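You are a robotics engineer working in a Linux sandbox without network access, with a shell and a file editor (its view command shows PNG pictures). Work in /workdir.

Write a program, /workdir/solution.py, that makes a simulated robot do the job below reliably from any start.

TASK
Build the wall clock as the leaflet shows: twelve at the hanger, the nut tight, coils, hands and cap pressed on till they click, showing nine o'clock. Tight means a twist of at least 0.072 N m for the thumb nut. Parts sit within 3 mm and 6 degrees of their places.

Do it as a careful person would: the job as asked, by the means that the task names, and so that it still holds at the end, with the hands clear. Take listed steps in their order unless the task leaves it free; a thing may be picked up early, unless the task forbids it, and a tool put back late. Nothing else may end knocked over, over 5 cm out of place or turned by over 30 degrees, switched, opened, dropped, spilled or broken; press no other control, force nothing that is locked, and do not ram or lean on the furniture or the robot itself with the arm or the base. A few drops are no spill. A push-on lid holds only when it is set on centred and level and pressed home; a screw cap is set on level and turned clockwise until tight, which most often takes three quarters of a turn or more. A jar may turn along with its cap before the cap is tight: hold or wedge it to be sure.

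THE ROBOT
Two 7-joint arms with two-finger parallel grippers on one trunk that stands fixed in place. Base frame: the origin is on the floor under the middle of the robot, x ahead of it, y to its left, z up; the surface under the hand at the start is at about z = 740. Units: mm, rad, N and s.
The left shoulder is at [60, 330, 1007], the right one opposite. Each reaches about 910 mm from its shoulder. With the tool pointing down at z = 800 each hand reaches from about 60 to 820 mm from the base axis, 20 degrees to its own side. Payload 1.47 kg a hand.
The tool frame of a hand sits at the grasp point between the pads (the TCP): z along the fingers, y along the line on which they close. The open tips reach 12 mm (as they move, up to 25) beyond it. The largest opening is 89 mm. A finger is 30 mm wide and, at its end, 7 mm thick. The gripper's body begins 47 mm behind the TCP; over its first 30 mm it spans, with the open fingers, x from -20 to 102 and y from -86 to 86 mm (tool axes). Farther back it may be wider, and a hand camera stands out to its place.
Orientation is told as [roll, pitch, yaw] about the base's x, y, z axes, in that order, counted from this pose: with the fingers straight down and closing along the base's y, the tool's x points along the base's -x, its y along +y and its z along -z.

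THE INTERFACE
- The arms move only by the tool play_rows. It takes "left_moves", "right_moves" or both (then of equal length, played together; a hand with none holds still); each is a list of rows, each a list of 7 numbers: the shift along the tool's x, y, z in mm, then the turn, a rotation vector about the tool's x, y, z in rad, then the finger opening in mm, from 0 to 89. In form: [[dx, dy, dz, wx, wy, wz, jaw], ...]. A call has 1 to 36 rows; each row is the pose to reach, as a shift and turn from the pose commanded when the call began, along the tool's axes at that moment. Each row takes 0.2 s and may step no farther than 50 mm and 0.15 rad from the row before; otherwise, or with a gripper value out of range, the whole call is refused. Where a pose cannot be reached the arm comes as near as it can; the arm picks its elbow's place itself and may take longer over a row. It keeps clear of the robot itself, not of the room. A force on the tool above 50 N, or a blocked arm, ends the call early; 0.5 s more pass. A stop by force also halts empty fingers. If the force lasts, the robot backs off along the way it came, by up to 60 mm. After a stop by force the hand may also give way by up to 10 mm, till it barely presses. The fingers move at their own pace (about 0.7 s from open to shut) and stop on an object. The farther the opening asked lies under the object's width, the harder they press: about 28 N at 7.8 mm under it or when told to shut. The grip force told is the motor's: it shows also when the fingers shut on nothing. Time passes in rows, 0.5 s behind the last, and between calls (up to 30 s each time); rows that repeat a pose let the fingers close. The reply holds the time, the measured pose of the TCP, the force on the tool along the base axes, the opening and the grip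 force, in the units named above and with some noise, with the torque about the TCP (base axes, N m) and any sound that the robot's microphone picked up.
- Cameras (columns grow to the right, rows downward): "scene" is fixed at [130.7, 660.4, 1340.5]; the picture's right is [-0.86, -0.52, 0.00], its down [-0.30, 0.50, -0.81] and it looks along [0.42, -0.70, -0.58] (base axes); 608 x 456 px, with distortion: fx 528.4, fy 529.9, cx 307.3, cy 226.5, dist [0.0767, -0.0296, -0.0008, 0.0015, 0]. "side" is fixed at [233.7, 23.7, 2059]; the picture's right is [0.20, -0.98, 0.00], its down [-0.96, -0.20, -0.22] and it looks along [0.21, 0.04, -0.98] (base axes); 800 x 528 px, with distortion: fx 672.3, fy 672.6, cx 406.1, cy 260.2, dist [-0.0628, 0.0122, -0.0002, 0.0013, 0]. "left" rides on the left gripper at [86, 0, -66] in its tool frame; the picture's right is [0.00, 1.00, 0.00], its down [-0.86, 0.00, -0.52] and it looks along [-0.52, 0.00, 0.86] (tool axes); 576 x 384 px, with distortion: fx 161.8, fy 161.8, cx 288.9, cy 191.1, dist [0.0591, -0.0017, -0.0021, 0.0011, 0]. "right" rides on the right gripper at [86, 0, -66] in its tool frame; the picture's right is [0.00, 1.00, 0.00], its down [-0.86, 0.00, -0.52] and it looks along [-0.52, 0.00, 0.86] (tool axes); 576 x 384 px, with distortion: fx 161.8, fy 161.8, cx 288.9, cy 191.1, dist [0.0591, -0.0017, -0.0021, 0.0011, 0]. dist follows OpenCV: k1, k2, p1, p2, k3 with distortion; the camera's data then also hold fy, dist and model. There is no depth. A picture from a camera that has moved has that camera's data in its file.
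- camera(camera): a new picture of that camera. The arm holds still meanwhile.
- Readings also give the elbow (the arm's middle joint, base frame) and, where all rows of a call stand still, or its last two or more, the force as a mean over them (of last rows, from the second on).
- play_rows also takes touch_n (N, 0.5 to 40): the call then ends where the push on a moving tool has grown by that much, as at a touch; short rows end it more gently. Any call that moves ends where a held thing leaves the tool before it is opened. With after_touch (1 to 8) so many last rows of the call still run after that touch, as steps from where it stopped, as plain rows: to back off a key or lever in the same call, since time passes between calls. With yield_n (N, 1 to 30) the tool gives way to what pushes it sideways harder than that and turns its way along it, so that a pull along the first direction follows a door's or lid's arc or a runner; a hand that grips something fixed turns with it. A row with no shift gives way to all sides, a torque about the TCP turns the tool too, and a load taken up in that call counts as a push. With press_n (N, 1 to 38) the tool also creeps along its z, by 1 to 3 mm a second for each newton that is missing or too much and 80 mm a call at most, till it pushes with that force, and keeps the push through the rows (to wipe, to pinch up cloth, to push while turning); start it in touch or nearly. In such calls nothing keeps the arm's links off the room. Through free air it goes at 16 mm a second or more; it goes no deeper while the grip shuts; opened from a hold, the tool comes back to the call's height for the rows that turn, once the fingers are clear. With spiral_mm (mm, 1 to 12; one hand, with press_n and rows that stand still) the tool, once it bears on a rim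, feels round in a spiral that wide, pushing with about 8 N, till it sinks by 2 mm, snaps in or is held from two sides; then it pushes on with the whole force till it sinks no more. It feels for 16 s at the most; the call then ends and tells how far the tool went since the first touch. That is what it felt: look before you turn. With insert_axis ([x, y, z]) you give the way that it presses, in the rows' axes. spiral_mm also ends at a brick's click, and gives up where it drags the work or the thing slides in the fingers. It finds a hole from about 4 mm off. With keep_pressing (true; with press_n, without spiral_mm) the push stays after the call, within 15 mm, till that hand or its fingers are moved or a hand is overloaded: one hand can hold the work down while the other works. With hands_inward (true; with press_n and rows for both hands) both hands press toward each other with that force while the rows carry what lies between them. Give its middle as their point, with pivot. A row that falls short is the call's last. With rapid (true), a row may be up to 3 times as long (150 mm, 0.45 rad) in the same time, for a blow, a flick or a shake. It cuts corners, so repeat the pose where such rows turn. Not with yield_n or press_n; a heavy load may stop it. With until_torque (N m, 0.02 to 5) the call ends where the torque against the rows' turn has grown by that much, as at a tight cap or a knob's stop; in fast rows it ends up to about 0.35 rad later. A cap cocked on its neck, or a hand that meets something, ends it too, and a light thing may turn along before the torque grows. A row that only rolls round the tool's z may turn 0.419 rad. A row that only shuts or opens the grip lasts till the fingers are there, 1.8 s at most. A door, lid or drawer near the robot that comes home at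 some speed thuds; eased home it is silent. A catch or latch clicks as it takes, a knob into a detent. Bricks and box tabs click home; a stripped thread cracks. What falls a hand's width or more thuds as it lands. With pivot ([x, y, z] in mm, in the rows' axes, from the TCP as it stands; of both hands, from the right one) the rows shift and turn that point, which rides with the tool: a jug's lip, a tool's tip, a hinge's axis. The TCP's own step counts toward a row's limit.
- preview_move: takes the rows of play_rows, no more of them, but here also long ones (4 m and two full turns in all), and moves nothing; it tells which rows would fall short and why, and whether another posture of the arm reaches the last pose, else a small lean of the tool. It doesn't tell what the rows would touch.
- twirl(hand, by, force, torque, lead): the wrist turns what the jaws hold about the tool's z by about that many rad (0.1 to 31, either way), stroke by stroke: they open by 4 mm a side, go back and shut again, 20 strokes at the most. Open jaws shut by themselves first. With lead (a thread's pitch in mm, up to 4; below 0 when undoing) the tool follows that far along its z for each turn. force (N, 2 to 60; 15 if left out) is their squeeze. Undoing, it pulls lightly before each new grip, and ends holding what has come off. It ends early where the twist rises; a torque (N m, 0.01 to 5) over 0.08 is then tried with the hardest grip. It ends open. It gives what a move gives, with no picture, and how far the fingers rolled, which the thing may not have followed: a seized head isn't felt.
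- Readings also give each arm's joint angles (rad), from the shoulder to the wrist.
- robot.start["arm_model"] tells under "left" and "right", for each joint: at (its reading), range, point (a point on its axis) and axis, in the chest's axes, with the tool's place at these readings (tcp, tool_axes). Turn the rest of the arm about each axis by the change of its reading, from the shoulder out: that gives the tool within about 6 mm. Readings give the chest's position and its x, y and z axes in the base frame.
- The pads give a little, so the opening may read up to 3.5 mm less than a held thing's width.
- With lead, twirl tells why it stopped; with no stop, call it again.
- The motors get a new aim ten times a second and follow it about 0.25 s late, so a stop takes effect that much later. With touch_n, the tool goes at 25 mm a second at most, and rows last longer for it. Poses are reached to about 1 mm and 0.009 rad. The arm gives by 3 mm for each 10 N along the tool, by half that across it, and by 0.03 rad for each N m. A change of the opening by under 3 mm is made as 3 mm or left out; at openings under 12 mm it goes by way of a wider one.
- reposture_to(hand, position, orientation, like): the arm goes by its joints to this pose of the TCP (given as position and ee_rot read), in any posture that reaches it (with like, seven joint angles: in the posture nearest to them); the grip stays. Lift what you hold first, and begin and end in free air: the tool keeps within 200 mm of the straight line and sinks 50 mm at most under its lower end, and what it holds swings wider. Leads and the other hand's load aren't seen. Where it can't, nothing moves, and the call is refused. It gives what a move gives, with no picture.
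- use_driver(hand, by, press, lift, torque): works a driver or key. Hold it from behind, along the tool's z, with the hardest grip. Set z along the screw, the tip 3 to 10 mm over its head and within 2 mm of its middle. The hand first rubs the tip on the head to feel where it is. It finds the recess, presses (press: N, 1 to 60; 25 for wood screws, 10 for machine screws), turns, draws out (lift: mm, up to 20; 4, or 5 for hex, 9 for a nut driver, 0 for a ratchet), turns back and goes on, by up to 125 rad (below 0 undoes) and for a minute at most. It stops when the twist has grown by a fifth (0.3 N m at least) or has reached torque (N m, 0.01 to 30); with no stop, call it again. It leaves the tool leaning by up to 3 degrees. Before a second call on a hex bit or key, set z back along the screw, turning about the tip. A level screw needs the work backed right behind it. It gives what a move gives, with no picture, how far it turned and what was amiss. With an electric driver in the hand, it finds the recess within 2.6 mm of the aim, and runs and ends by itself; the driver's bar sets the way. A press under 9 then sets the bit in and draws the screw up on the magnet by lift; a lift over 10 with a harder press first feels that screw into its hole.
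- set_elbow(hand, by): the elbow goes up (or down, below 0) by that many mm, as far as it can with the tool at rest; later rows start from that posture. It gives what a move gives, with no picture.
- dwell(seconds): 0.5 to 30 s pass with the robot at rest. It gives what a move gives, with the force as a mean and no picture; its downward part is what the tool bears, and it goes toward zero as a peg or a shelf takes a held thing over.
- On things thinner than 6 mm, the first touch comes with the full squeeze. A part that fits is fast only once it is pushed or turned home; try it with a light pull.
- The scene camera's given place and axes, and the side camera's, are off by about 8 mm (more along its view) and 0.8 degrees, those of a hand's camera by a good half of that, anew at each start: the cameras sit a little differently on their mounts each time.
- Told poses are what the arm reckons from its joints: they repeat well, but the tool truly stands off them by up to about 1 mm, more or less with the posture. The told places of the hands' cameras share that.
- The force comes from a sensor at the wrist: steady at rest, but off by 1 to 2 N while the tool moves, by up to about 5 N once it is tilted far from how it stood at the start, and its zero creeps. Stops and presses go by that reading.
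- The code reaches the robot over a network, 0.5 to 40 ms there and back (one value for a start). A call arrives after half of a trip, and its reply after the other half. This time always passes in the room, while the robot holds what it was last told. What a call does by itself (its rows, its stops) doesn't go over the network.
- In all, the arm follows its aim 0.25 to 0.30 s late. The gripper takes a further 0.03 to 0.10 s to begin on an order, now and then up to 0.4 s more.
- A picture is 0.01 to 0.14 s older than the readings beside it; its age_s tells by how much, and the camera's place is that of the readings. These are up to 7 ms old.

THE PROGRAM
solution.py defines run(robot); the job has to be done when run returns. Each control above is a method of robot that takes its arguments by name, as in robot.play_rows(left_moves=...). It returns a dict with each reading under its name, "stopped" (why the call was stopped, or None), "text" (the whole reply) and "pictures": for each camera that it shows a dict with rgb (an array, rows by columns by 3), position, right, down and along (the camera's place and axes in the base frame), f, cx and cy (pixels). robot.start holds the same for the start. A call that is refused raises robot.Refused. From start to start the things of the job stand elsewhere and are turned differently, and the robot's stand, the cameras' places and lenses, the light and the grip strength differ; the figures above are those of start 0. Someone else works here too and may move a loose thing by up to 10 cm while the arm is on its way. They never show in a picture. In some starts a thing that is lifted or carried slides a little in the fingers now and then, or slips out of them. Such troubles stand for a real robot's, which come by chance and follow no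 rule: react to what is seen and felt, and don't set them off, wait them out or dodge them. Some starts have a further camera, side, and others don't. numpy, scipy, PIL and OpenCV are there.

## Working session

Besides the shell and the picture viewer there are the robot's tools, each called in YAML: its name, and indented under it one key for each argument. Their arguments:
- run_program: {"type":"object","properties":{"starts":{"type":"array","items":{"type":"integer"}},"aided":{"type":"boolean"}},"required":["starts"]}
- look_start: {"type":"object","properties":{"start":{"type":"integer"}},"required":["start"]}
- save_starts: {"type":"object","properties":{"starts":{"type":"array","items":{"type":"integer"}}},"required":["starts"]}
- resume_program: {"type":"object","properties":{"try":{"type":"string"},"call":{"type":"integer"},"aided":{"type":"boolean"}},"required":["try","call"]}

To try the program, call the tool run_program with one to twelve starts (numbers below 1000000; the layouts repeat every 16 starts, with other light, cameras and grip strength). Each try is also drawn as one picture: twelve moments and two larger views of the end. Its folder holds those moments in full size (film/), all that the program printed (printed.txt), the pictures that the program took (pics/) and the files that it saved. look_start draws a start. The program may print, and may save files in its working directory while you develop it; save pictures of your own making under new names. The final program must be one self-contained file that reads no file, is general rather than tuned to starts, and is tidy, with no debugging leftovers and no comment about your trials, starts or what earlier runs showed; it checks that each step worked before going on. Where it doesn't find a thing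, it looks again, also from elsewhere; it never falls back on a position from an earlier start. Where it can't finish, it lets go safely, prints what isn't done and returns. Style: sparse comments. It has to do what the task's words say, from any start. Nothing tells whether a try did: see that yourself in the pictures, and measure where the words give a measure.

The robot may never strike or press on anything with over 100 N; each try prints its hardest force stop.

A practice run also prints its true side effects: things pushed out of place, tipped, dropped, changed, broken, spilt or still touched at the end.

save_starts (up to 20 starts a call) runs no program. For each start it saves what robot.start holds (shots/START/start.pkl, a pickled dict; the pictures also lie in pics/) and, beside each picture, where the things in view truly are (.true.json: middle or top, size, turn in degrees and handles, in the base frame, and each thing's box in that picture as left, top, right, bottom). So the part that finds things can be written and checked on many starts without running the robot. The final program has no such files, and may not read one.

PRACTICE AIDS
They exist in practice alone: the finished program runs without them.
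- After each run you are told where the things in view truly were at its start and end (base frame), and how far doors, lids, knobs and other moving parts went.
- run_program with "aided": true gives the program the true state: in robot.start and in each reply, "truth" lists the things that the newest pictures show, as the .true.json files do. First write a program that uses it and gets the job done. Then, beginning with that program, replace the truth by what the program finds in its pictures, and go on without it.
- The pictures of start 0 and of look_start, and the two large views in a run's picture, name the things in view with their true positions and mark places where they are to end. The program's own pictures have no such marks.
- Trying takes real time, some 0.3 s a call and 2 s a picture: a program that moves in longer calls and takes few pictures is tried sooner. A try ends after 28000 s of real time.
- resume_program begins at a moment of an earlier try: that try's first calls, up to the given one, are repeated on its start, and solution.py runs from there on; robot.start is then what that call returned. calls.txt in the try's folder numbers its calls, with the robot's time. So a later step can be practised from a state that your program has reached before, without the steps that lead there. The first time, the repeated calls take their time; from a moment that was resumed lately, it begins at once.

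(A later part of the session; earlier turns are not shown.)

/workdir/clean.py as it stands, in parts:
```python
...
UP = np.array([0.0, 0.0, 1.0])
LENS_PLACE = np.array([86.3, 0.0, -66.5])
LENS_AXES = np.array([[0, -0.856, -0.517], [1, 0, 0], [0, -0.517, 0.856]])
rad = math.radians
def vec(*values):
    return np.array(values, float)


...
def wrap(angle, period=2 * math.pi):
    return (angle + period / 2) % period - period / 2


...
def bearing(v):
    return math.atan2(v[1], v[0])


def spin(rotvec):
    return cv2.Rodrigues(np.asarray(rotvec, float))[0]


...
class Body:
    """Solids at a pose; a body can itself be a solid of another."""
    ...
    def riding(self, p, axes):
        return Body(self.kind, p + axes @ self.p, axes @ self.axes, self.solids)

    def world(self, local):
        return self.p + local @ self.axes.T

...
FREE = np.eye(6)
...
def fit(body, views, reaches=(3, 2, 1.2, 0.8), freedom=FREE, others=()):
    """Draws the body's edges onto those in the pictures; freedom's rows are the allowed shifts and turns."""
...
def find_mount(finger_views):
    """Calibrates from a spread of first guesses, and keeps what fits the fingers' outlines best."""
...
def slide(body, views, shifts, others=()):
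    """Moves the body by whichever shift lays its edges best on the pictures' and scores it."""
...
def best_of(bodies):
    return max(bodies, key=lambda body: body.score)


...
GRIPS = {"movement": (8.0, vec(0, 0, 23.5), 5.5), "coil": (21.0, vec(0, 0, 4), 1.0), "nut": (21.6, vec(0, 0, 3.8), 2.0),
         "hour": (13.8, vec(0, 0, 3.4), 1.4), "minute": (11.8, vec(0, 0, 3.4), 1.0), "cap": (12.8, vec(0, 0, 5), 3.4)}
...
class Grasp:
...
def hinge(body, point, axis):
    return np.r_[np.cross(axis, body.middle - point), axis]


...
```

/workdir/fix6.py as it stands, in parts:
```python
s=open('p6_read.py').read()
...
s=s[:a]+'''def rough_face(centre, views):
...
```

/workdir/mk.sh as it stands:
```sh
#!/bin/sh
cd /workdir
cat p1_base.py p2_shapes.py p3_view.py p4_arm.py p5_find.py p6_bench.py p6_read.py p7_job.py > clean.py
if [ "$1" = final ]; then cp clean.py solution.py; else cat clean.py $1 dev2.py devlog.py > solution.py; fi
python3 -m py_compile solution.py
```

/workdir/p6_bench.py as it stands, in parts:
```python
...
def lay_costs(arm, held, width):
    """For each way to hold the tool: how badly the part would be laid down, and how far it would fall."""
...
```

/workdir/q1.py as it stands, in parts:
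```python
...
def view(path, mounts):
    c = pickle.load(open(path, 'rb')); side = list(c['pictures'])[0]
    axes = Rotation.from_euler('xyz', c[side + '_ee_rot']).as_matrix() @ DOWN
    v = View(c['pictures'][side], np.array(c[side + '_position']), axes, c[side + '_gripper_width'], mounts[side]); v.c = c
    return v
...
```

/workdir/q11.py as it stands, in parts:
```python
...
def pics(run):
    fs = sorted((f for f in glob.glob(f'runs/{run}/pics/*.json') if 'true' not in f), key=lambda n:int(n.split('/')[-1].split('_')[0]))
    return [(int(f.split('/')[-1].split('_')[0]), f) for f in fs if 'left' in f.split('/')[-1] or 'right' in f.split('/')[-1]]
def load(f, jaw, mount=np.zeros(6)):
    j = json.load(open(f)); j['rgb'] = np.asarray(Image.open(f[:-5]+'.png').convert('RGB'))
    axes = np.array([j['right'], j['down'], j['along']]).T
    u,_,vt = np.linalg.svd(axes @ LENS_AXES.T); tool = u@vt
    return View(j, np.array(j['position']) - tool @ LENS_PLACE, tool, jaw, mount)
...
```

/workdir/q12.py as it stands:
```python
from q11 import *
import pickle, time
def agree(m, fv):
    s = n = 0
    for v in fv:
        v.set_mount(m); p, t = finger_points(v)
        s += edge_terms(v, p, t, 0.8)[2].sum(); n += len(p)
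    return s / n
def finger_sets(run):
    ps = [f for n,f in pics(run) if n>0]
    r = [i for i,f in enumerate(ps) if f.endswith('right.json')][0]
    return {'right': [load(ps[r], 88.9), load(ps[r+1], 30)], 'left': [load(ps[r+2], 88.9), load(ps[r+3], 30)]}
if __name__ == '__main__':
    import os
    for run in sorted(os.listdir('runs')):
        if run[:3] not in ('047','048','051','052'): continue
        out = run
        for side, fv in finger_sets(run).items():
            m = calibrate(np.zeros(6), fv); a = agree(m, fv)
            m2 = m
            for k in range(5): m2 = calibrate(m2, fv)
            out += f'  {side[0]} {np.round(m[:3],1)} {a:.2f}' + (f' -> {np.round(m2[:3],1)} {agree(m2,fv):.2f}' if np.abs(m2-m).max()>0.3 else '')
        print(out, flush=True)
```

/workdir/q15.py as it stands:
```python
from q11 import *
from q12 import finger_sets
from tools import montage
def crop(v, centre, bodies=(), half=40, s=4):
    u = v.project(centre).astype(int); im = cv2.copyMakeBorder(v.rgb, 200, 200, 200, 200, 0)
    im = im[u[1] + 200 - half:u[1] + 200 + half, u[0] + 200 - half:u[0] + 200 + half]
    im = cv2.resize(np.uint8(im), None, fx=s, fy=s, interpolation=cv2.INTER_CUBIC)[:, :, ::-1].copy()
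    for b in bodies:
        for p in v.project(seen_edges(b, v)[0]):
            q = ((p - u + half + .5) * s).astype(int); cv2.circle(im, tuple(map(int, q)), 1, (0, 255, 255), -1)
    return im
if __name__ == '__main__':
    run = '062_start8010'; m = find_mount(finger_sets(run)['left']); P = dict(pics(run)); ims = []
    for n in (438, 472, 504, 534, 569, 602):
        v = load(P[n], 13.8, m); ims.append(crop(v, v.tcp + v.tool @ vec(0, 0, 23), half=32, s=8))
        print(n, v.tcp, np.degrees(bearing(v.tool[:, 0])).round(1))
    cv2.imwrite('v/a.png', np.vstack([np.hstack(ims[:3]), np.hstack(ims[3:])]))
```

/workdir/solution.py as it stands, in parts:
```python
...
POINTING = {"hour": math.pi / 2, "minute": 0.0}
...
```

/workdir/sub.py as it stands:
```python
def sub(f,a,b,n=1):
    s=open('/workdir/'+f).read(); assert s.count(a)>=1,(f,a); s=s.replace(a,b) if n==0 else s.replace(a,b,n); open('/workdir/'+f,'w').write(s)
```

View /workdir/v/a.png

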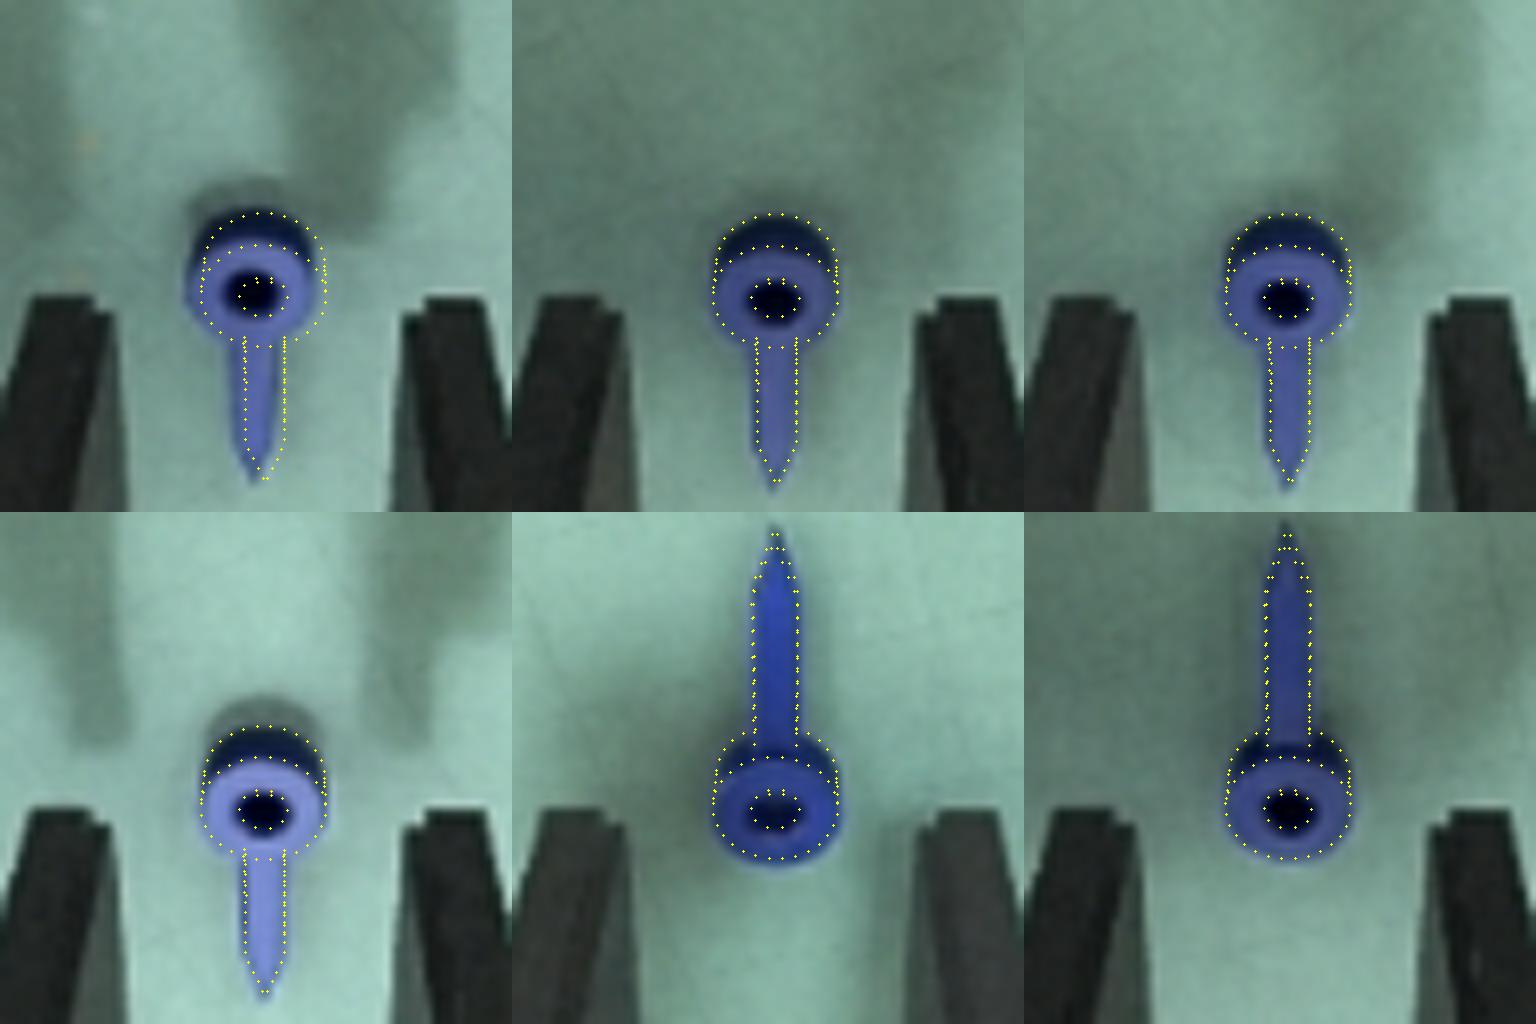

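```bash
cd /workdir && cat > q18.py <<'E'
from q15 import *
import os, multiprocessing as mp
def measure(body, view):
    kind, sinks = body.kind, np.arange(-12, 5, 0.4)[:, None] * UP
    point = body.world(GRIPS[kind][1])
    turns = np.radians(np.arange(-30, 31, 2))
    seen = best_of(slide(Body(kind, body.p, spin(UP * turn) @ body.axes), [view], sinks) for turn in turns)
    hinges = [hinge(seen, point, axis) for axis in (UP, view.tool[:, 1])]
    fit(seen, [view], (1.5, 1, 0.8), np.array([FREE[2], np.r_[view.tool[:, 1], 0, 0, 0], *hinges]))
    return seen
def one(run):
    out = []
    try: m = find_mount(finger_sets(run)['left'])
    except Exception as e: return out
    for n, f in pics(run):
        if 'left' not in f.split('/')[-1] or n < 250: continue
        j = json.load(open(f)); axes = np.array([j['right'], j['down'], j['along']]).T
        u,_,vt = np.linalg.svd(axes @ LENS_AXES.T); tool = u@vt; tcp = np.array(j['position']) - tool @ LENS_PLACE
        if tool[2,2] > -0.995 or not 840 < tcp[2] < 847: continue
        az = np.degrees(bearing(tool[:,0]))
        best = None
        for kind, yaws in (('hour', (90,)), ('minute', (0,))):
            d = abs(np.degrees(wrap(rad(az - yaws[0]))))
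            if 15 < d < 165: continue
            v = load(f, GRIPS[kind][0], m)
            yaw = bearing(tool[:,0]) + (math.pi if d > 90 else 0)
            g = Grasp(Body(kind, vec(0,0,0), spin(UP*yaw)), v.tool, 0, GRIPS[kind][2], 4)
            body = g.held.riding(v.tcp, v.tool); s = measure(body, v)
            if s.score > 0.35:
                out.append('%s %d %s %s dz %.1f tilt %.1f yaw %.1f sc %.2f' % (run, n, kind, 'away' if d > 90 else 'toward', s.p[2]-body.p[2], np.degrees(s.tilt), np.degrees(wrap(s.yaw-body.yaw)), s.score))
    return out
if __name__ == '__main__':
    runs = [r for r in sorted(os.listdir('runs')) if r[:3] in ('047','048','051','052','053','062') and os.path.isdir(f'runs/{r}/pics')]
    with mp.Pool(os.cpu_count()) as p:
        res = [l for o in p.map(one, runs) for l in o]
    open('inhand.txt','w').write('\n'.join(res))
E
nproc; OMP_NUM_THREADS=1 timeout 550 python3 q18.py; wc -l inhand.txt; grep away inhand.txt | cut -c1-90; python3 - <<'E'
import numpy as np
L=[l.split() for l in open('/workdir/inhand.txt')]
for k in ('hour','minute'):
    a=np.array([[float(l[5]),float(l[7]),float(l[9])] for l in L if l[2]==k and l[3]=='toward'])
    print(k,len(a)); print(np.sort(a[:,0]).round(1)); print(np.sort(np.abs(a[:,2])).round(0))
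E
```

```text
2
154 inhand.txt
047_start102 509 minute away dz -5.6 tilt 3.8 yaw 9.5 sc 0.62
047_start106 440 hour away dz 0.6 tilt 2.7 yaw -5.3 sc 0.53
051_start5002 455 hour away dz -0.6 tilt 1.1 yaw -0.7 sc 0.61
051_start5007 629 minute away dz 3.4 tilt 0.4 yaw 5.0 sc 0.40
051_start5010 485 hour away dz -6.0 tilt 2.3 yaw -5.0 sc 0.49
052_start5015 800 minute away dz 0.3 tilt 0.8 yaw -0.1 sc 0.50
052_start6022 466 minute away dz -5.5 tilt 2.2 yaw 3.4 sc 0.57
053_start7008 506 hour away dz 1.9 tilt 3.7 yaw -5.6 sc 0.48
053_start7014 475 minute away dz -5.3 tilt 3.6 yaw 4.2 sc 0.46
053_start7018 460 hour away dz 2.8 tilt 2.6 yaw -4.7 sc 0.65
062_start8010 438 hour away dz 4.0 tilt 1.8 yaw 5.7 sc 0.61
062_start8010 472 hour away dz 3.4 tilt 3.0 yaw -6.6 sc 0.65
062_start8010 504 hour away dz 4.0 tilt 2.2 yaw 5.3 sc 0.69
062_start8010 534 hour away dz 3.3 tilt 2.0 yaw 6.2 sc 0.64
hour 69
[-3.1 -0.6 -0.4 -0.3 -0.2 -0.2 -0.1  0.   0.1  0.2  0.2  0.3  0.4  0.4
  0.4  0.4  0.4  0.5  0.5  0.7  0.7  0.7  0.8  0.8  0.8  0.8  0.8  0.8
  0.9  0.9  0.9  0.9  0.9  1.   1.   1.   1.   1.   1.1  1.1  1.1  1.1
  1.1  1.1  1.1  1.2  1.2  1.2  1.3  1.3  1.3  1.4  1.4  1.4  1.4  1.5
  1.5  1.5  1.6  1.6  1.6  1.6  1.8  1.8  1.9  2.2  2.2  2.3  2.4]
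[ 0.  0.  0.  0.  0.  1.  1.  1.  1.  3.  3.  4.  4.  4.  4.  4.  4.  4.
  4.  4.  4.  4.  4.  4.  4.  5.  5.  5.  5.  5.  5.  5.  5.  5.  5.  5.
  5.  5.  5.  5.  5.  5.  5.  5.  5.  5.  5.  5.  5.  5.  6.  6.  6.  6.
  6.  6.  6.  6.  6.  7.  7.  7.  7.  7.  7.  8. 13. 16. 21.]
minute 72
[-12.8 -12.4 -12.2  -9.   -8.4  -0.9  -0.3  -0.2  -0.    0.1   0.3   0.4
   0.4   0.4   0.4   0.4   0.7   0.8   0.8   0.8   0.8   0.8   0.8   0.9
   0.9   1.    1.    1.    1.1   1.1   1.1   1.1   1.1   1.2   1.2   1.2
   1.2   1.2   1.2   1.2   1.3   1.3   1.3   1.3   1.4   1.4   1.5   1.5
   1.5   1.5   1.5   1.5   1.5   1.5   1.6   1.6   1.7   1.7   1.7   1.8
   1.8   1.9   1.9   1.9   2.    2.1   2.1   2.1   2.1   2.2   2.6   5.8]
[ 0.  0.  0.  0.  0.  0.  0.  0.  0.  0.  0.  0.  3.  3.  3.  3.  3.  3.
  3.  3.  4.  4.  4.  4.  4.  4.  4.  4.  4.  4.  4.  4.  4.  4.  4.  4.
  4.  4.  4.  4.  4.  4.  4.  4.  4.  4.  4.  4.  4.  4.  4.  4.  4.  4.
  4.  4.  4.  4.  5.  5.  5.  5.  5.  5.  5.  6.  6.  7.  8. 13. 15. 15.]
```

```bash
cd /workdir && ls runs/062_start8010/pics | grep -c true; for r in 053_start7018 051_start5007 053_start7008; do echo $r; cat runs/$r/printed.txt | cut -c1-120; done; sed -n '460,470p' runs/053_start7018/calls.txt; python3 - <<'E'
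import numpy as np
L=[l.split() for l in open('/workdir/inhand.txt')]
for k in ('hour','minute'):
    a=np.array([[float(l[5]),float(l[7]),float(l[9])] for l in L if l[2]==k and l[3]=='toward' and abs(float(l[5]))<3])
    z=np.abs(a[:,2])<2
    print(k,'yaw0',a[z,0].mean().round(2),a[z,0].std().round(2),'snap',a[~z,0].mean().round(2),a[~z,0].std().round(2), 'tilt', a[z,1].mean().round(1), a[~z,1].mean().round(1))
E
cat > probe_truth.py <<'E'
import numpy as np
def run(robot):
    r = robot.camera(camera="left")
    print(robot.start["left_position"], robot.start["left_ee_rot"], robot.start["left_gripper_width"])
    t = r.get("truth")
    for x in (t if isinstance(t, list) else t.get("things", t)):
        if "hand" in str(x)[:80]: print(x)
E
cp probe_truth.py solution.py
```

```text
0
053_start7018
The clock is built.
051_start5007
Once more, as the movement slipped in the fingers
Once more, as the grip missed the minute hand
The clock is built.
053_start7008
The clock is built.
460 1245.7 s play_rows
461 1245.8 s camera
462 1252.4 s play_rows
463 1252.4 s camera
464 1255.3 s play_rows
465 1256.8 s play_rows
466 1258.0 s play_rows
467 1258.9 s play_rows
468 1260.2 s reposture_to
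469 1266.1 s play_rows
470 1266.2 s camera
hour yaw0 0.76 0.64 snap 0.98 0.64 tilt 1.8 2.8
minute yaw0 0.72 0.6 snap 1.26 0.62 tilt 3.5 3.8
```

resume_program:
  try: "062_start8010"
  call: 438
  aided: true

```text
start 8010: the program ran to its end; ended at 1126 s after 1 calls; force stops 0; side effects: none; picture: runs/063_start8010/film.png
truly, at the start (base frame, mm): clock movement middle [763.0, 160.0, 776.0], turned 24.0 degrees; pink clock face middle [643.0, 335.0, 768.0], turned -140.0 degrees; hour coil middle [483.0, -9.0, 748.0], turned 17.0 degrees; hour coil middle [520.0, -52.0, 760.0], turned 154.0 degrees; hour coil middle [593.0, 15.0, 760.0], turned -90.0 degrees; hour coil middle [564.0, -40.0, 760.0], turned 110.0 degrees; thumb nut middle [548.0, -137.0, 756.0], turned -118.0 degrees; hour hand middle [656.0, -41.0, 755.0], turned -41.0 degrees; minute hand middle [686.0, -126.0, 755.0], turned -96.0 degrees; pearl cap middle [356.0, -45.0, 746.0], turned -52.0 degrees; clock case middle [621.0, 140.0, 769.0], turned -90.0 degrees; green work board middle [643.0, 140.0, 757.0], turned -90.0 degrees
truly, at the end (base frame, mm): clock movement middle [600.0, 140.0, 785.0], turned -90.0 degrees; pink clock face middle [608.0, 140.0, 782.0], turned -89.0 degrees; hour coil middle [608.0, 80.0, 788.0], turned -66.0 degrees; hour coil middle [668.0, 141.0, 788.0], turned -158.0 degrees; hour coil middle [607.0, 200.0, 788.0], turned 24.0 degrees; hour coil middle [548.0, 140.0, 788.0], turned -46.0 degrees; thumb nut middle [608.0, 140.0, 784.0], turned -112.0 degrees; hour hand middle [558.0, 2.0, 755.0], turned -40.0 degrees; minute hand middle [686.0, -126.0, 755.0], turned -96.0 degrees; pearl cap middle [356.0, -45.0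, 746.0], turned -52.0 degrees; clock case middle [621.0, 140.0, 769.0], turned -90.0 degrees; green work board middle [643.0, 140.0, 757.0], turned -90.0 degrees; clock leaflet middle [924.0, 195.0, 873.0], turned -93.0 degrees
[535.4, -8.0, 803.0] [0.0, -0.434, -2.941] 88.7
{'name': 'hour hand', 'centre': [558.0, 2.0, 755.0], 'size': [39.0, 14.0, 7.0], 'yaw': -40.0, 'tilt': 0, 'foot_top_z': [752.0, 759.0]}
{'name': 'minute hand', 'centre': [686.0, -126.0, 755.0], 'size': [12.0, 52.0, 7.0], 'yaw': -96.0, 'tilt': 0, 'foot_top_z': [752.0, 759.0]}
```

```bash
cd /workdir && python3 - <<'E'
import glob
from q11 import *
cams=[l.split() for l in open('runs/062_start8010/calls.txt') if l.split()[-1]=='camera']
ps=[(n,f) for n,f in pics('062_start8010') if n>0]
print(len(cams),len(ps))
for c,(n,f) in zip(cams,ps):
    if n in (433,438,467,472,499,504,529,534,596,602): print(n,c)
E
```

```text
203 203
433 ['382', '1003.0', 's', 'camera']
438 ['387', '1012.2', 's', 'camera']
467 ['415', '1077.0', 's', 'camera']
472 ['420', '1086.0', 's', 'camera']
499 ['446', '1148.0', 's', 'camera']
504 ['451', '1157.2', 's', 'camera']
529 ['475', '1216.0', 's', 'camera']
534 ['480', '1225.2', 's', 'camera']
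596 ['540', '1365.8', 's', 'camera']
602 ['545', '1376.6', 's', 'camera']
```

resume_program:
  try: "062_start8010"
  call: 387
  aided: true

```text
start 8010: the program ran to its end; ended at 1012 s after 1 calls; force stops 0; side effects: ck hour is still touched; picture: runs/064_start8010/film.png
truly, at the start (base frame, mm): clock movement middle [763.0, 160.0, 776.0], turned 24.0 degrees; pink clock face middle [643.0, 335.0, 768.0], turned -140.0 degrees; hour coil middle [483.0, -9.0, 748.0], turned 17.0 degrees; hour coil middle [520.0, -52.0, 760.0], turned 154.0 degrees; hour coil middle [593.0, 15.0, 760.0], turned -90.0 degrees; hour coil middle [564.0, -40.0, 760.0], turned 110.0 degrees; thumb nut middle [548.0, -137.0, 756.0], turned -118.0 degrees; hour hand middle [656.0, -41.0, 755.0], turned -41.0 degrees; minute hand middle [686.0, -126.0, 755.0], turned -96.0 degrees; pearl cap middle [356.0, -45.0, 746.0], turned -52.0 degrees; clock case middle [621.0, 140.0, 769.0], turned -90.0 degrees; green work board middle [643.0, 140.0, 757.0], turned -90.0 degrees
truly, at the end (base frame, mm): clock movement middle [600.0, 140.0, 785.0], turned -90.0 degrees; pink clock face middle [608.0, 140.0, 782.0], turned -89.0 degrees; hour coil middle [608.0, 80.0, 788.0], turned -66.0 degrees; hour coil middle [668.0, 141.0, 788.0], turned -158.0 degrees; hour coil middle [607.0, 200.0, 788.0], turned 24.0 degrees; hour coil middle [548.0, 140.0, 788.0], turned -46.0 degrees; thumb nut middle [608.0, 140.0, 784.0], turned -112.0 degrees; hour hand middle [607.0, 153.0, 822.0], turned -83.0 degrees; minute hand middle [686.0, -126.0, 755.0], turned -96.0 degrees; pearl cap middle [356.0, -45.0, 746.0], turned -52.0 degrees; clock case middle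 [621.0, 140.0, 769.0], turned -90.0 degrees; green work board middle [643.0, 140.0, 757.0], turned -90.0 degrees; clock leaflet middle [924.0, 195.0, 873.0], turned -93.0 degrees
[609.8, 141.1, 843.3] [0.0, -0.001, 1.574] 14.8
{'name': 'hour hand', 'centre': [607.0, 153.0, 822.0], 'size': [39.0, 14.0, 7.0], 'yaw': -83.0, 'tilt': 8, 'foot_top_z': [818.0, 827.0]}
{'name': 'minute hand', 'centre': [686.0, -126.0, 755.0], 'size': [12.0, 52.0, 7.0], 'yaw': -96.0, 'tilt': 0, 'foot_top_z': [752.0, 759.0]}
```

```bash
cd /workdir && sed -n 380,390p runs/062_start8010/calls.txt
```

```text
380 994.6 s reposture_to
381 1002.9 s play_rows
382 1003.0 s camera
383 1005.8 s play_rows
384 1007.1 s play_rows
385 1008.2 s play_rows
386 1012.2 s play_rows
387 1012.2 s camera
388 1013.4 s play_rows
389 1014.8 s play_rows
390 1015.5 s play_rows
```

```bash
cd /workdir && cp bak_final/solution_062.py solution.py && sed -n 84,140p p6_bench.py; sed -n 234,283p p6_bench.py
```

```text
                    and (self.room(points, without) >= needs).all())

    def arm_fits(self, arm, p, axes):
        q = arm.chain.posture(p, axes) if -axes[2, 2] > math.cos(rad(STEEPEST[arm.side])) else None
        if q is None or arm.chain.posture(p + 45 * UP, axes) is None:
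            return False
        if any(np.abs(q - bad).max() < 0.35 for bad in arm.balked):
            return False
        joints = arm.chain.forward(q)[0]
        links = joints[4] + np.linspace(0, 1, 4)[:, None] * (joints[3] - joints[4])
        return self.room(links).min() > 68

    def vantage(self, arm, target, azimuth, farther=1.0):
        """A pose whose camera looks at the target from that side, as low and near as the room allows."""
        sight = spin([0, rad(-10), 0]) @ LENS_AXES[:, 2]
        choices = [tool_axes(azimuth + rad(turn), rad(tilt)) for turn in range(0, 360, 15)
                   for tilt in (-25, -12, 0, 15, 30)]
        for slant, distance in ((48, 105), (38, 125), (45, 160), (22, 135), (25, 175), (40, 220), (10, 200)):
            way = leaning(azimuth, rad(slant))[:, 2]
            for axes in sorted(choices, key=lambda axes: axes @ sight @ way):
                if axes @ sight @ way > -math.cos(rad(27)):
                    break
                p = target + farther * distance * way - axes @ LENS_PLACE
                if self.hand_fits(p - 10 * UP, axes, 89, arm.jaw, 4, margin=8) and self.arm_fits(arm, p, axes):
                    return p, axes
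        return None

    def stages(self, arms, size):
        """Free places where a part can be laid down and taken again, the best first."""
        local = vec(*[(x, y, 0) for x in range(-230, 111, 15) for y in range(-280, 101, 15)])
        rim = np.minimum(140 - np.abs(local[:, 0]), 280 - np.abs(local[:, 1]))
        places = self.board.world(local)
        places[:, 2] = self.level_at(places)
        things = self.big_things() + self.surroundings() + self.spots
        free = np.min([apart(places, self.case.p) - 90] + [body.distance(places + 3 * UP) for body in things], 0)
        reach = np.array([apart(places, arm.shoulder) for arm in arms])
        usable = (np.minimum(free, np.abs(rim)) > size + 4) & (reach.min(0) > 330) & (reach.max(0) < 690)
        merit = (np.minimum(free, size + 35) + np.minimum(np.abs(rim), size + 20) - 15 * (rim < 0)
                 - 0.4 * np.maximum(reach.max(0) - 640, 0) - 0.03 * apart(places, arms[-1].p))
        chosen = []
        for place in places[usable][np.argsort(-merit[usable])]:
            if all(apart(place, other) > 28 for other in chosen):
                chosen.append(place)
        return chosen[:8]


# The width between the pads, the point of the part that lies between them, and how far the tips reach below it.
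GRIPS = {"movement": (8.0, vec(0, 0, 23.5), 5.5), "coil": (21.0, vec(0, 0, 4), 1.0), "nut": (21.6, vec(0, 0, 3.8), 2.0),
         "hour": (13.8, vec(0, 0, 3.4), 1.4), "minute": (11.8, vec(0, 0, 3.4), 1.0), "cap": (12.8, vec(0, 0, 5), 3.4)}
BOX_GRIP = 55.5, vec(-8, 0, 7.5), 3.0
EDGE_GRIP = 6.5, vec(0, 0, 3.2), 3.0
POINTER_GRIP = 4.6, vec(21.5, 0, 1.7), 1.9
# Where there is no room for those: the coil's pearl, and a clock hand's pointer.
SLIM_GRIPS = {"coil": [(9.0, vec(0, 0, 11.9), 2.0)], "hour": [(4.6, vec(21, 0, 1.7), 0.5)],
              "minute": [(4.5, vec(along, 0, 1.7), 0.5) for along in (21, 35)]}
LAY_AXES = np.array([tool_axes(0, rad(tilt)) for tilt in range(-30, 71, 5)])

def plan_ferry(bench, arms, body):
    """The arm and grasp that take the part up so that it can be laid down as upright as possible."""
    options, lines, usual = [], closing_lines(body), grip_of(body)
    ways = [(0, usual, line) for line in lines]
    ways += [(40, grip, line) for grip in SLIM_GRIPS.get(body.kind, ()) for line in lines]
    if body.kind in POINTING and not on_edge(body):
        ways += [(40, usual, spin(body.axes[:, 2] * rad(turn)) @ line) for line in lines
                 for turn in (25, -25, 50, -50, 90)]
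    for (dearer, grip, closing), tilt in itertools.product(ways, (0, 15, -15, 30, -30, 45, 60, 70)):
        axes, askew = pitched(closing, rad(tilt)), math.degrees(math.asin(abs(closing[2])))
        able = [arm for arm in arms if askew < 45 and bench.arm_fits(arm, Grasp(body, axes, 0, -2, 1, grip).p, axes)]
        for arm, across, depth in itertools.product(able, (0, 4, -4, 7, -7, 10, -10, 11.5, -11.5),
                                                    (-1, 0.5, 2, 3.5, 5, 7, 9)):
            grasp = Grasp(body, axes, across, depth, 1, grip)
            cost = dearer + lay_costs(arm, grasp.held, grasp.width)[0].min()
            cost += 0.15 * abs(tilt) + 0.4 * askew + 0.3 * abs(across)
            cost += 5 * (arm.side == "right") - depth + 5 * max(0, 3.5 - min(depth, 15 - abs(across)))
            options += [(cost + more, arm, axes, across, depth, spare, grip)
                        for spare, more in ((4, 0), (1, 8), (-1.5, 60))]
    for _, arm, *choice in sorted(options, key=lambda option: option[0]):
        grasp = Grasp(body, *choice)
        if grasp.fits(bench):
            return arm, grasp
    return None


def toppling(body):
    """The way that the hub of a clock hand on its tip has to go, so that the hand then falls right side up."""
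    if body.kind not in POINTING or body.axes[2, 0] > -0.7:
        return 0 * UP
    length = np.linalg.norm(body.skin() - body.p, axis=1).max()
    return length * (body.axes[:, 0] + 0.68 * unit(body.axes[:, 2] * vec(-1, -1, 0)) + 0.73 * UP)


def plan_laying(bench, arm, stages):
    """The tool's pose that lays the held part on a free place."""
    held, width = arm.held, arm.held_width
    costs, falls = lay_costs(arm, held, width)
    for k in np.argsort(costs):
        for stage, turn in itertools.product(stages, (0, 30, -30, 60, -60, 90, -90, 120, -120, 150, -150)):
            axes = spin(UP * (bearing(stage - arm.shoulder) + rad(turn))) @ LAY_AXES[k]
            p = stage - axes @ held.middle
            p[2] = stage[2] + falls[k] - (held.skin() @ axes[2]).min()
            ends = p, p + toppling(held.riding(p, axes))
            if all(bench.hand_fits(end, axes, width + 10, width, 1) and bench.arm_fits(arm, end, axes) for end in ends):
                return p, axes
    return None


def plan_feeling(bench, arms, cap):
```

```bash
cd /workdir && python3 - <<'E'
from sub import sub
sub('p6_bench.py', '''    """The tool's pose that lays the held part on a free place."""
    held, width = arm.held, arm.held_width
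    costs, falls = lay_costs(arm, held, width)
    for k in np.argsort(costs):
        for stage, turn in itertools.product(stages, (0, 30, -30, 60, -60, 90, -90, 120, -120, 150, -150)):
''', '''    """The tool's pose that lays the held part on a free place; a clock hand is best taken again pointing outward."""
    held, width = arm.held, arm.held_width
    costs, falls = lay_costs(arm, held, width)
    turns = sorted(range(-150, 151, 30), key=abs, reverse=bool(held.kind in POINTING and held.axes[0, 0] < -0.9))
    for k in np.argsort(costs):
        for stage, turn in itertools.product(stages, turns):
''')
print(sorted(range(-150,151,30),key=abs))
E
sed -i 's/sorted(range(-150, 151, 30), key=abs/sorted(range(150, -151, -30), key=abs/' p6_bench.py
./mk.sh final; awk 'length>120' solution.py | wc -l; diff solution.py bak_final/solution_062.py; python3 -c "
print(sorted(range(150,-151,-30),key=abs))"; python3 -m pyflakes solution.py 2>&1 | head
```

```text
[0, -30, 30, -60, 60, -90, 90, -120, 120, -150, 150]
0
1196c1196
<     """The tool's pose that lays the held part on a free place; a clock hand is best taken again pointing outward."""
---
>     """The tool's pose that lays the held part on a free place."""
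1199d1198
<     turns = sorted(range(150, -151, -30), key=abs, reverse=bool(held.kind in POINTING and held.axes[0, 0] < -0.9))
1201c1200
<         for stage, turn in itertools.product(stages, turns):
---
>         for stage, turn in itertools.product(stages, (0, 30, -30, 60, -60, 90, -90, 120, -120, 150, -150)):
[0, 30, -30, 60, -60, 90, -90, 120, -120, 150, -150]
python3.13: No module named pyflakes
```

run_program:
  starts: [8010,8012,8013,8014,8015]

```text
start 8010: the program ran to its end; ended at 1621 s after 654 calls; force stops 0; side effects: none; picture: runs/065_start8010/film.png
truly, at the start (base frame, mm): clock movement middle [763.0, 160.0, 776.0], turned 24.0 degrees; pink clock face middle [643.0, 335.0, 768.0], turned -140.0 degrees; hour coil middle [483.0, -9.0, 748.0], turned 17.0 degrees; hour coil middle [520.0, -52.0, 760.0], turned 154.0 degrees; hour coil middle [593.0, 15.0, 760.0], turned -90.0 degrees; hour coil middle [564.0, -40.0, 760.0], turned 110.0 degrees; thumb nut middle [548.0, -137.0, 756.0], turned -118.0 degrees; hour hand middle [656.0, -41.0, 755.0], turned -41.0 degrees; minute hand middle [686.0, -126.0, 755.0], turned -96.0 degrees; pearl cap middle [356.0, -45.0, 746.0], turned -52.0 degrees; clock case middle [621.0, 140.0, 769.0], turned -90.0 degrees; green work board middle [643.0, 140.0, 757.0], turned -90.0 degrees
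truly, at the end (base frame, mm): clock movement middle [601.0, 140.0, 785.0], turned -90.0 degrees; pink clock face middle [608.0, 141.0, 782.0], turned -90.0 degrees; hour coil middle [608.0, 81.0, 788.0], turned -65.0 degrees; hour coil middle [668.0, 141.0, 788.0], turned -158.0 degrees; hour coil middle [608.0, 201.0, 788.0], turned 23.0 degrees; hour coil middle [548.0, 140.0, 788.0], turned -22.0 degrees; thumb nut middle [609.0, 140.0, 784.0], turned -107.0 degrees; hour hand middle [608.0, 153.0, 793.0], turned -89.0 degrees; minute hand middle [629.0, 140.0, 801.0], turned -91.0 degrees; pearl cap middle [609.0, 140.0, 810.0], turned -22.0 degrees
Once more, as the face slipped in the fingers
Once more, as something is in the way of the fingers at the cap
The clock is built.

start 8012: the program ran to its end; ended at 1630 s after 637 calls; force stops 0; side effects: none; picture: runs/065_start8012/film.png
truly, at the start (base frame, mm): clock movement middle [775.0, 119.0, 776.0], turned -2.0 degrees; pink clock face middle [643.0, 285.0, 768.0], turned -140.0 degrees; hour coil middle [509.0, -17.0, 760.0], turned -67.0 degrees; hour coil middle [504.0, -93.0, 760.0], turned -172.0 degrees; hour coil middle [574.0, -15.0, 760.0], turned -100.0 degrees; hour coil middle [593.0, -95.0, 760.0], turned -90.0 degrees; thumb nut middle [576.0, -183.0, 756.0], turned -27.0 degrees; hour hand middle [638.0, -103.0, 755.0], turned 77.0 degrees; minute hand middle [752.0, -169.0, 755.0], turned -6.0 degrees; pearl cap middle [554.0, -148.0, 758.0], turned 115.0 degrees; clock case middle [621.0, 90.0, 769.0], turned -90.0 degrees; green work board middle [643.0, 90.0, 757.0], turned -90.0 degrees
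truly, at the end (base frame, mm): clock movement middle [599.0, 92.0, 785.0], turned -91.0 degrees; pink clock face middle [607.0, 92.0, 782.0], turned -90.0 degrees; hour coil middle [667.0, 91.0, 788.0], turned -36.0 degrees; hour coil middle [608.0, 152.0, 788.0], turned -21.0 degrees; hour coil middle [607.0, 32.0, 788.0], turned 167.0 degrees; hour coil middle [547.0, 92.0, 788.0], turned 133.0 degrees; thumb nut middle [607.0, 92.0, 784.0], turned -89.0 degrees; hour hand middle [607.0, 105.0, 793.0], turned -91.0 degrees; minute hand middle [627.0, 92.0, 801.0], turned -91.0 degrees; pearl cap middle [607.0, 92.0, 810.0], turned 80.0 degrees
The clock is built.

start 8013: the program ran to its end; ended at 1272 s after 501 calls; force stops 0; side effects: none; picture: runs/065_start8013/film.png
truly, at the start (base frame, mm): clock movement middle [719.0, 103.0, 776.0], turned -16.0 degrees; pink clock face middle [593.0, 335.0, 768.0], turned -140.0 degrees; hour coil middle [395.0, 30.0, 748.0], turned 113.0 degrees; hour coil middle [440.0, -67.0, 753.0], turned -89.0 degrees; hour coil middle [543.0, 15.0, 760.0], turned -90.0 degrees; hour coil middle [543.0, -45.0, 760.0], turned -90.0 degrees; thumb nut middle [543.0, -105.0, 756.0], turned -90.0 degrees; hour hand middle [588.0, -7.0, 755.0], turned -135.0 degrees; minute hand middle [663.0, -97.0, 755.0], turned -159.0 degrees; pearl cap middle [476.0, -154.0, 746.0], turned -106.0 degrees; clock case middle [571.0, 140.0, 769.0], turned -90.0 degrees; green work board middle [593.0, 140.0, 757.0], turned -90.0 degrees
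truly, at the end (base frame, mm): clock movement middle [549.0, 142.0, 785.0], turned -91.0 degrees; pink clock face middle [557.0, 141.0, 782.0], turned -91.0 degrees; hour coil middle [497.0, 142.0, 788.0], turned -23.0 degrees; hour coil middle [556.0, 81.0, 788.0], turned 7.0 degrees; hour coil middle [617.0, 140.0, 788.0], turned -68.0 degrees; hour coil middle [558.0, 201.0, 788.0], turned 44.0 degrees; thumb nut middle [557.0, 142.0, 784.0], turned -76.0 degrees; hour hand middle [557.0, 154.0, 793.0], turned -90.0 degrees; minute hand middle [577.0, 142.0, 801.0], turned -90.0 degrees; pearl cap middle [557.0, 142.0, 810.0], turned 142.0 degrees; clock case middle [570.0, 141.0, 769.0], turned -91.0 degrees
The clock is built.

start 8014: the program ran to its end; ended at 1492 s after 575 calls; force stops 0; side effects: none; picture: runs/065_start8014/film.png
truly, at the start (base frame, mm): clock movement middle [772.0, -14.0, 776.0], turned -9.0 degrees; pink clock face middle [643.0, 335.0, 768.0], turned -140.0 degrees; hour coil middle [538.0, 15.0, 760.0], turned -90.0 degrees; hour coil middle [552.0, -33.0, 760.0], turned 8.0 degrees; hour coil middle [593.0, 15.0, 760.0], turned -90.0 degrees; hour coil middle [593.0, -45.0, 760.0], turned -90.0 degrees; thumb nut middle [577.0, -85.0, 756.0], turned -77.0 degrees; hour hand middle [711.0, -50.0, 755.0], turned 70.0 degrees; minute hand middle [669.0, -148.0, 752.0], turned 26.0 degrees; pearl cap middle [490.0, -112.0, 746.0], turned -67.0 degrees; clock case middle [621.0, 140.0, 769.0], turned -90.0 degrees; green work board middle [643.0, 140.0, 757.0], turned -90.0 degrees
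truly, at the end (base frame, mm): clock movement middle [598.0, 141.0, 785.0], turned -91.0 degrees; pink clock face middle [606.0, 141.0, 782.0], turned -90.0 degrees; hour coil middle [607.0, 201.0, 788.0], turned 23.0 degrees; hour coil middle [547.0, 141.0, 788.0], turned -158.0 degrees; hour coil middle [667.0, 141.0, 788.0], turned -67.0 degrees; hour coil middle [607.0, 81.0, 788.0], turned -158.0 degrees; thumb nut middle [606.0, 141.0, 784.0], turned -133.0 degrees; hour hand middle [606.0, 154.0, 793.0], turned -88.0 degrees; minute hand middle [626.0, 141.0, 801.0], turned -90.0 degrees; pearl cap middle [606.0, 141.0, 810.0], turned -82.0 degrees
Once more, as the nut slipped in the fingers
The clock is built.

start 8015: the program ran to its end; ended at 1401 s after 555 calls; force stops 0; side effects: none; picture: runs/065_start8015/film.png
truly, at the start (base frame, mm): clock movement middle [656.0, -66.0, 776.0], turned 106.0 degrees; pink clock face middle [593.0, 335.0, 768.0], turned -140.0 degrees; hour coil middle [488.0, 15.0, 760.0], turned -90.0 degrees; hour coil middle [458.0, -27.0, 760.0], turned 101.0 degrees; hour coil middle [543.0, 15.0, 760.0], turned -90.0 degrees; hour coil middle [513.0, -45.0, 760.0], turned -120.0 degrees; thumb nut middle [543.0, -105.0, 756.0], turned -90.0 degrees; hour hand middle [587.0, -31.0, 755.0], turned -48.0 degrees; minute hand middle [665.0, -147.0, 745.0], turned -98.0 degrees; pearl cap middle [465.0, -81.0, 758.0], turned -56.0 degrees; clock case middle [571.0, 140.0, 769.0], turned -90.0 degrees; green work board middle [593.0, 140.0, 757.0], turned -90.0 degrees
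truly, at the end (base frame, mm): clock movement middle [548.0, 141.0, 785.0], turned -91.0 degrees; pink clock face middle [556.0, 141.0, 782.0], turned -90.0 degrees; hour coil middle [496.0, 141.0, 788.0], turned 112.0 degrees; hour coil middle [616.0, 140.0, 788.0], turned 156.0 degrees; hour coil middle [557.0, 201.0, 788.0], turned 22.0 degrees; hour coil middle [556.0, 81.0, 788.0], turned -158.0 degrees; thumb nut middle [556.0, 141.0, 784.0], turned -77.0 degrees; hour hand middle [555.0, 153.0, 793.0], turned -87.0 degrees; minute hand middle [576.0, 141.0, 801.0], turned -90.0 degrees; pearl cap middle [556.0, 141.0, 810.0], turned -24.0 degrees; clock case middle [569.0, 140.0, 769.0], turned -90.0 degrees
Once more, as the grip missed the minute hand
The clock is built.
```

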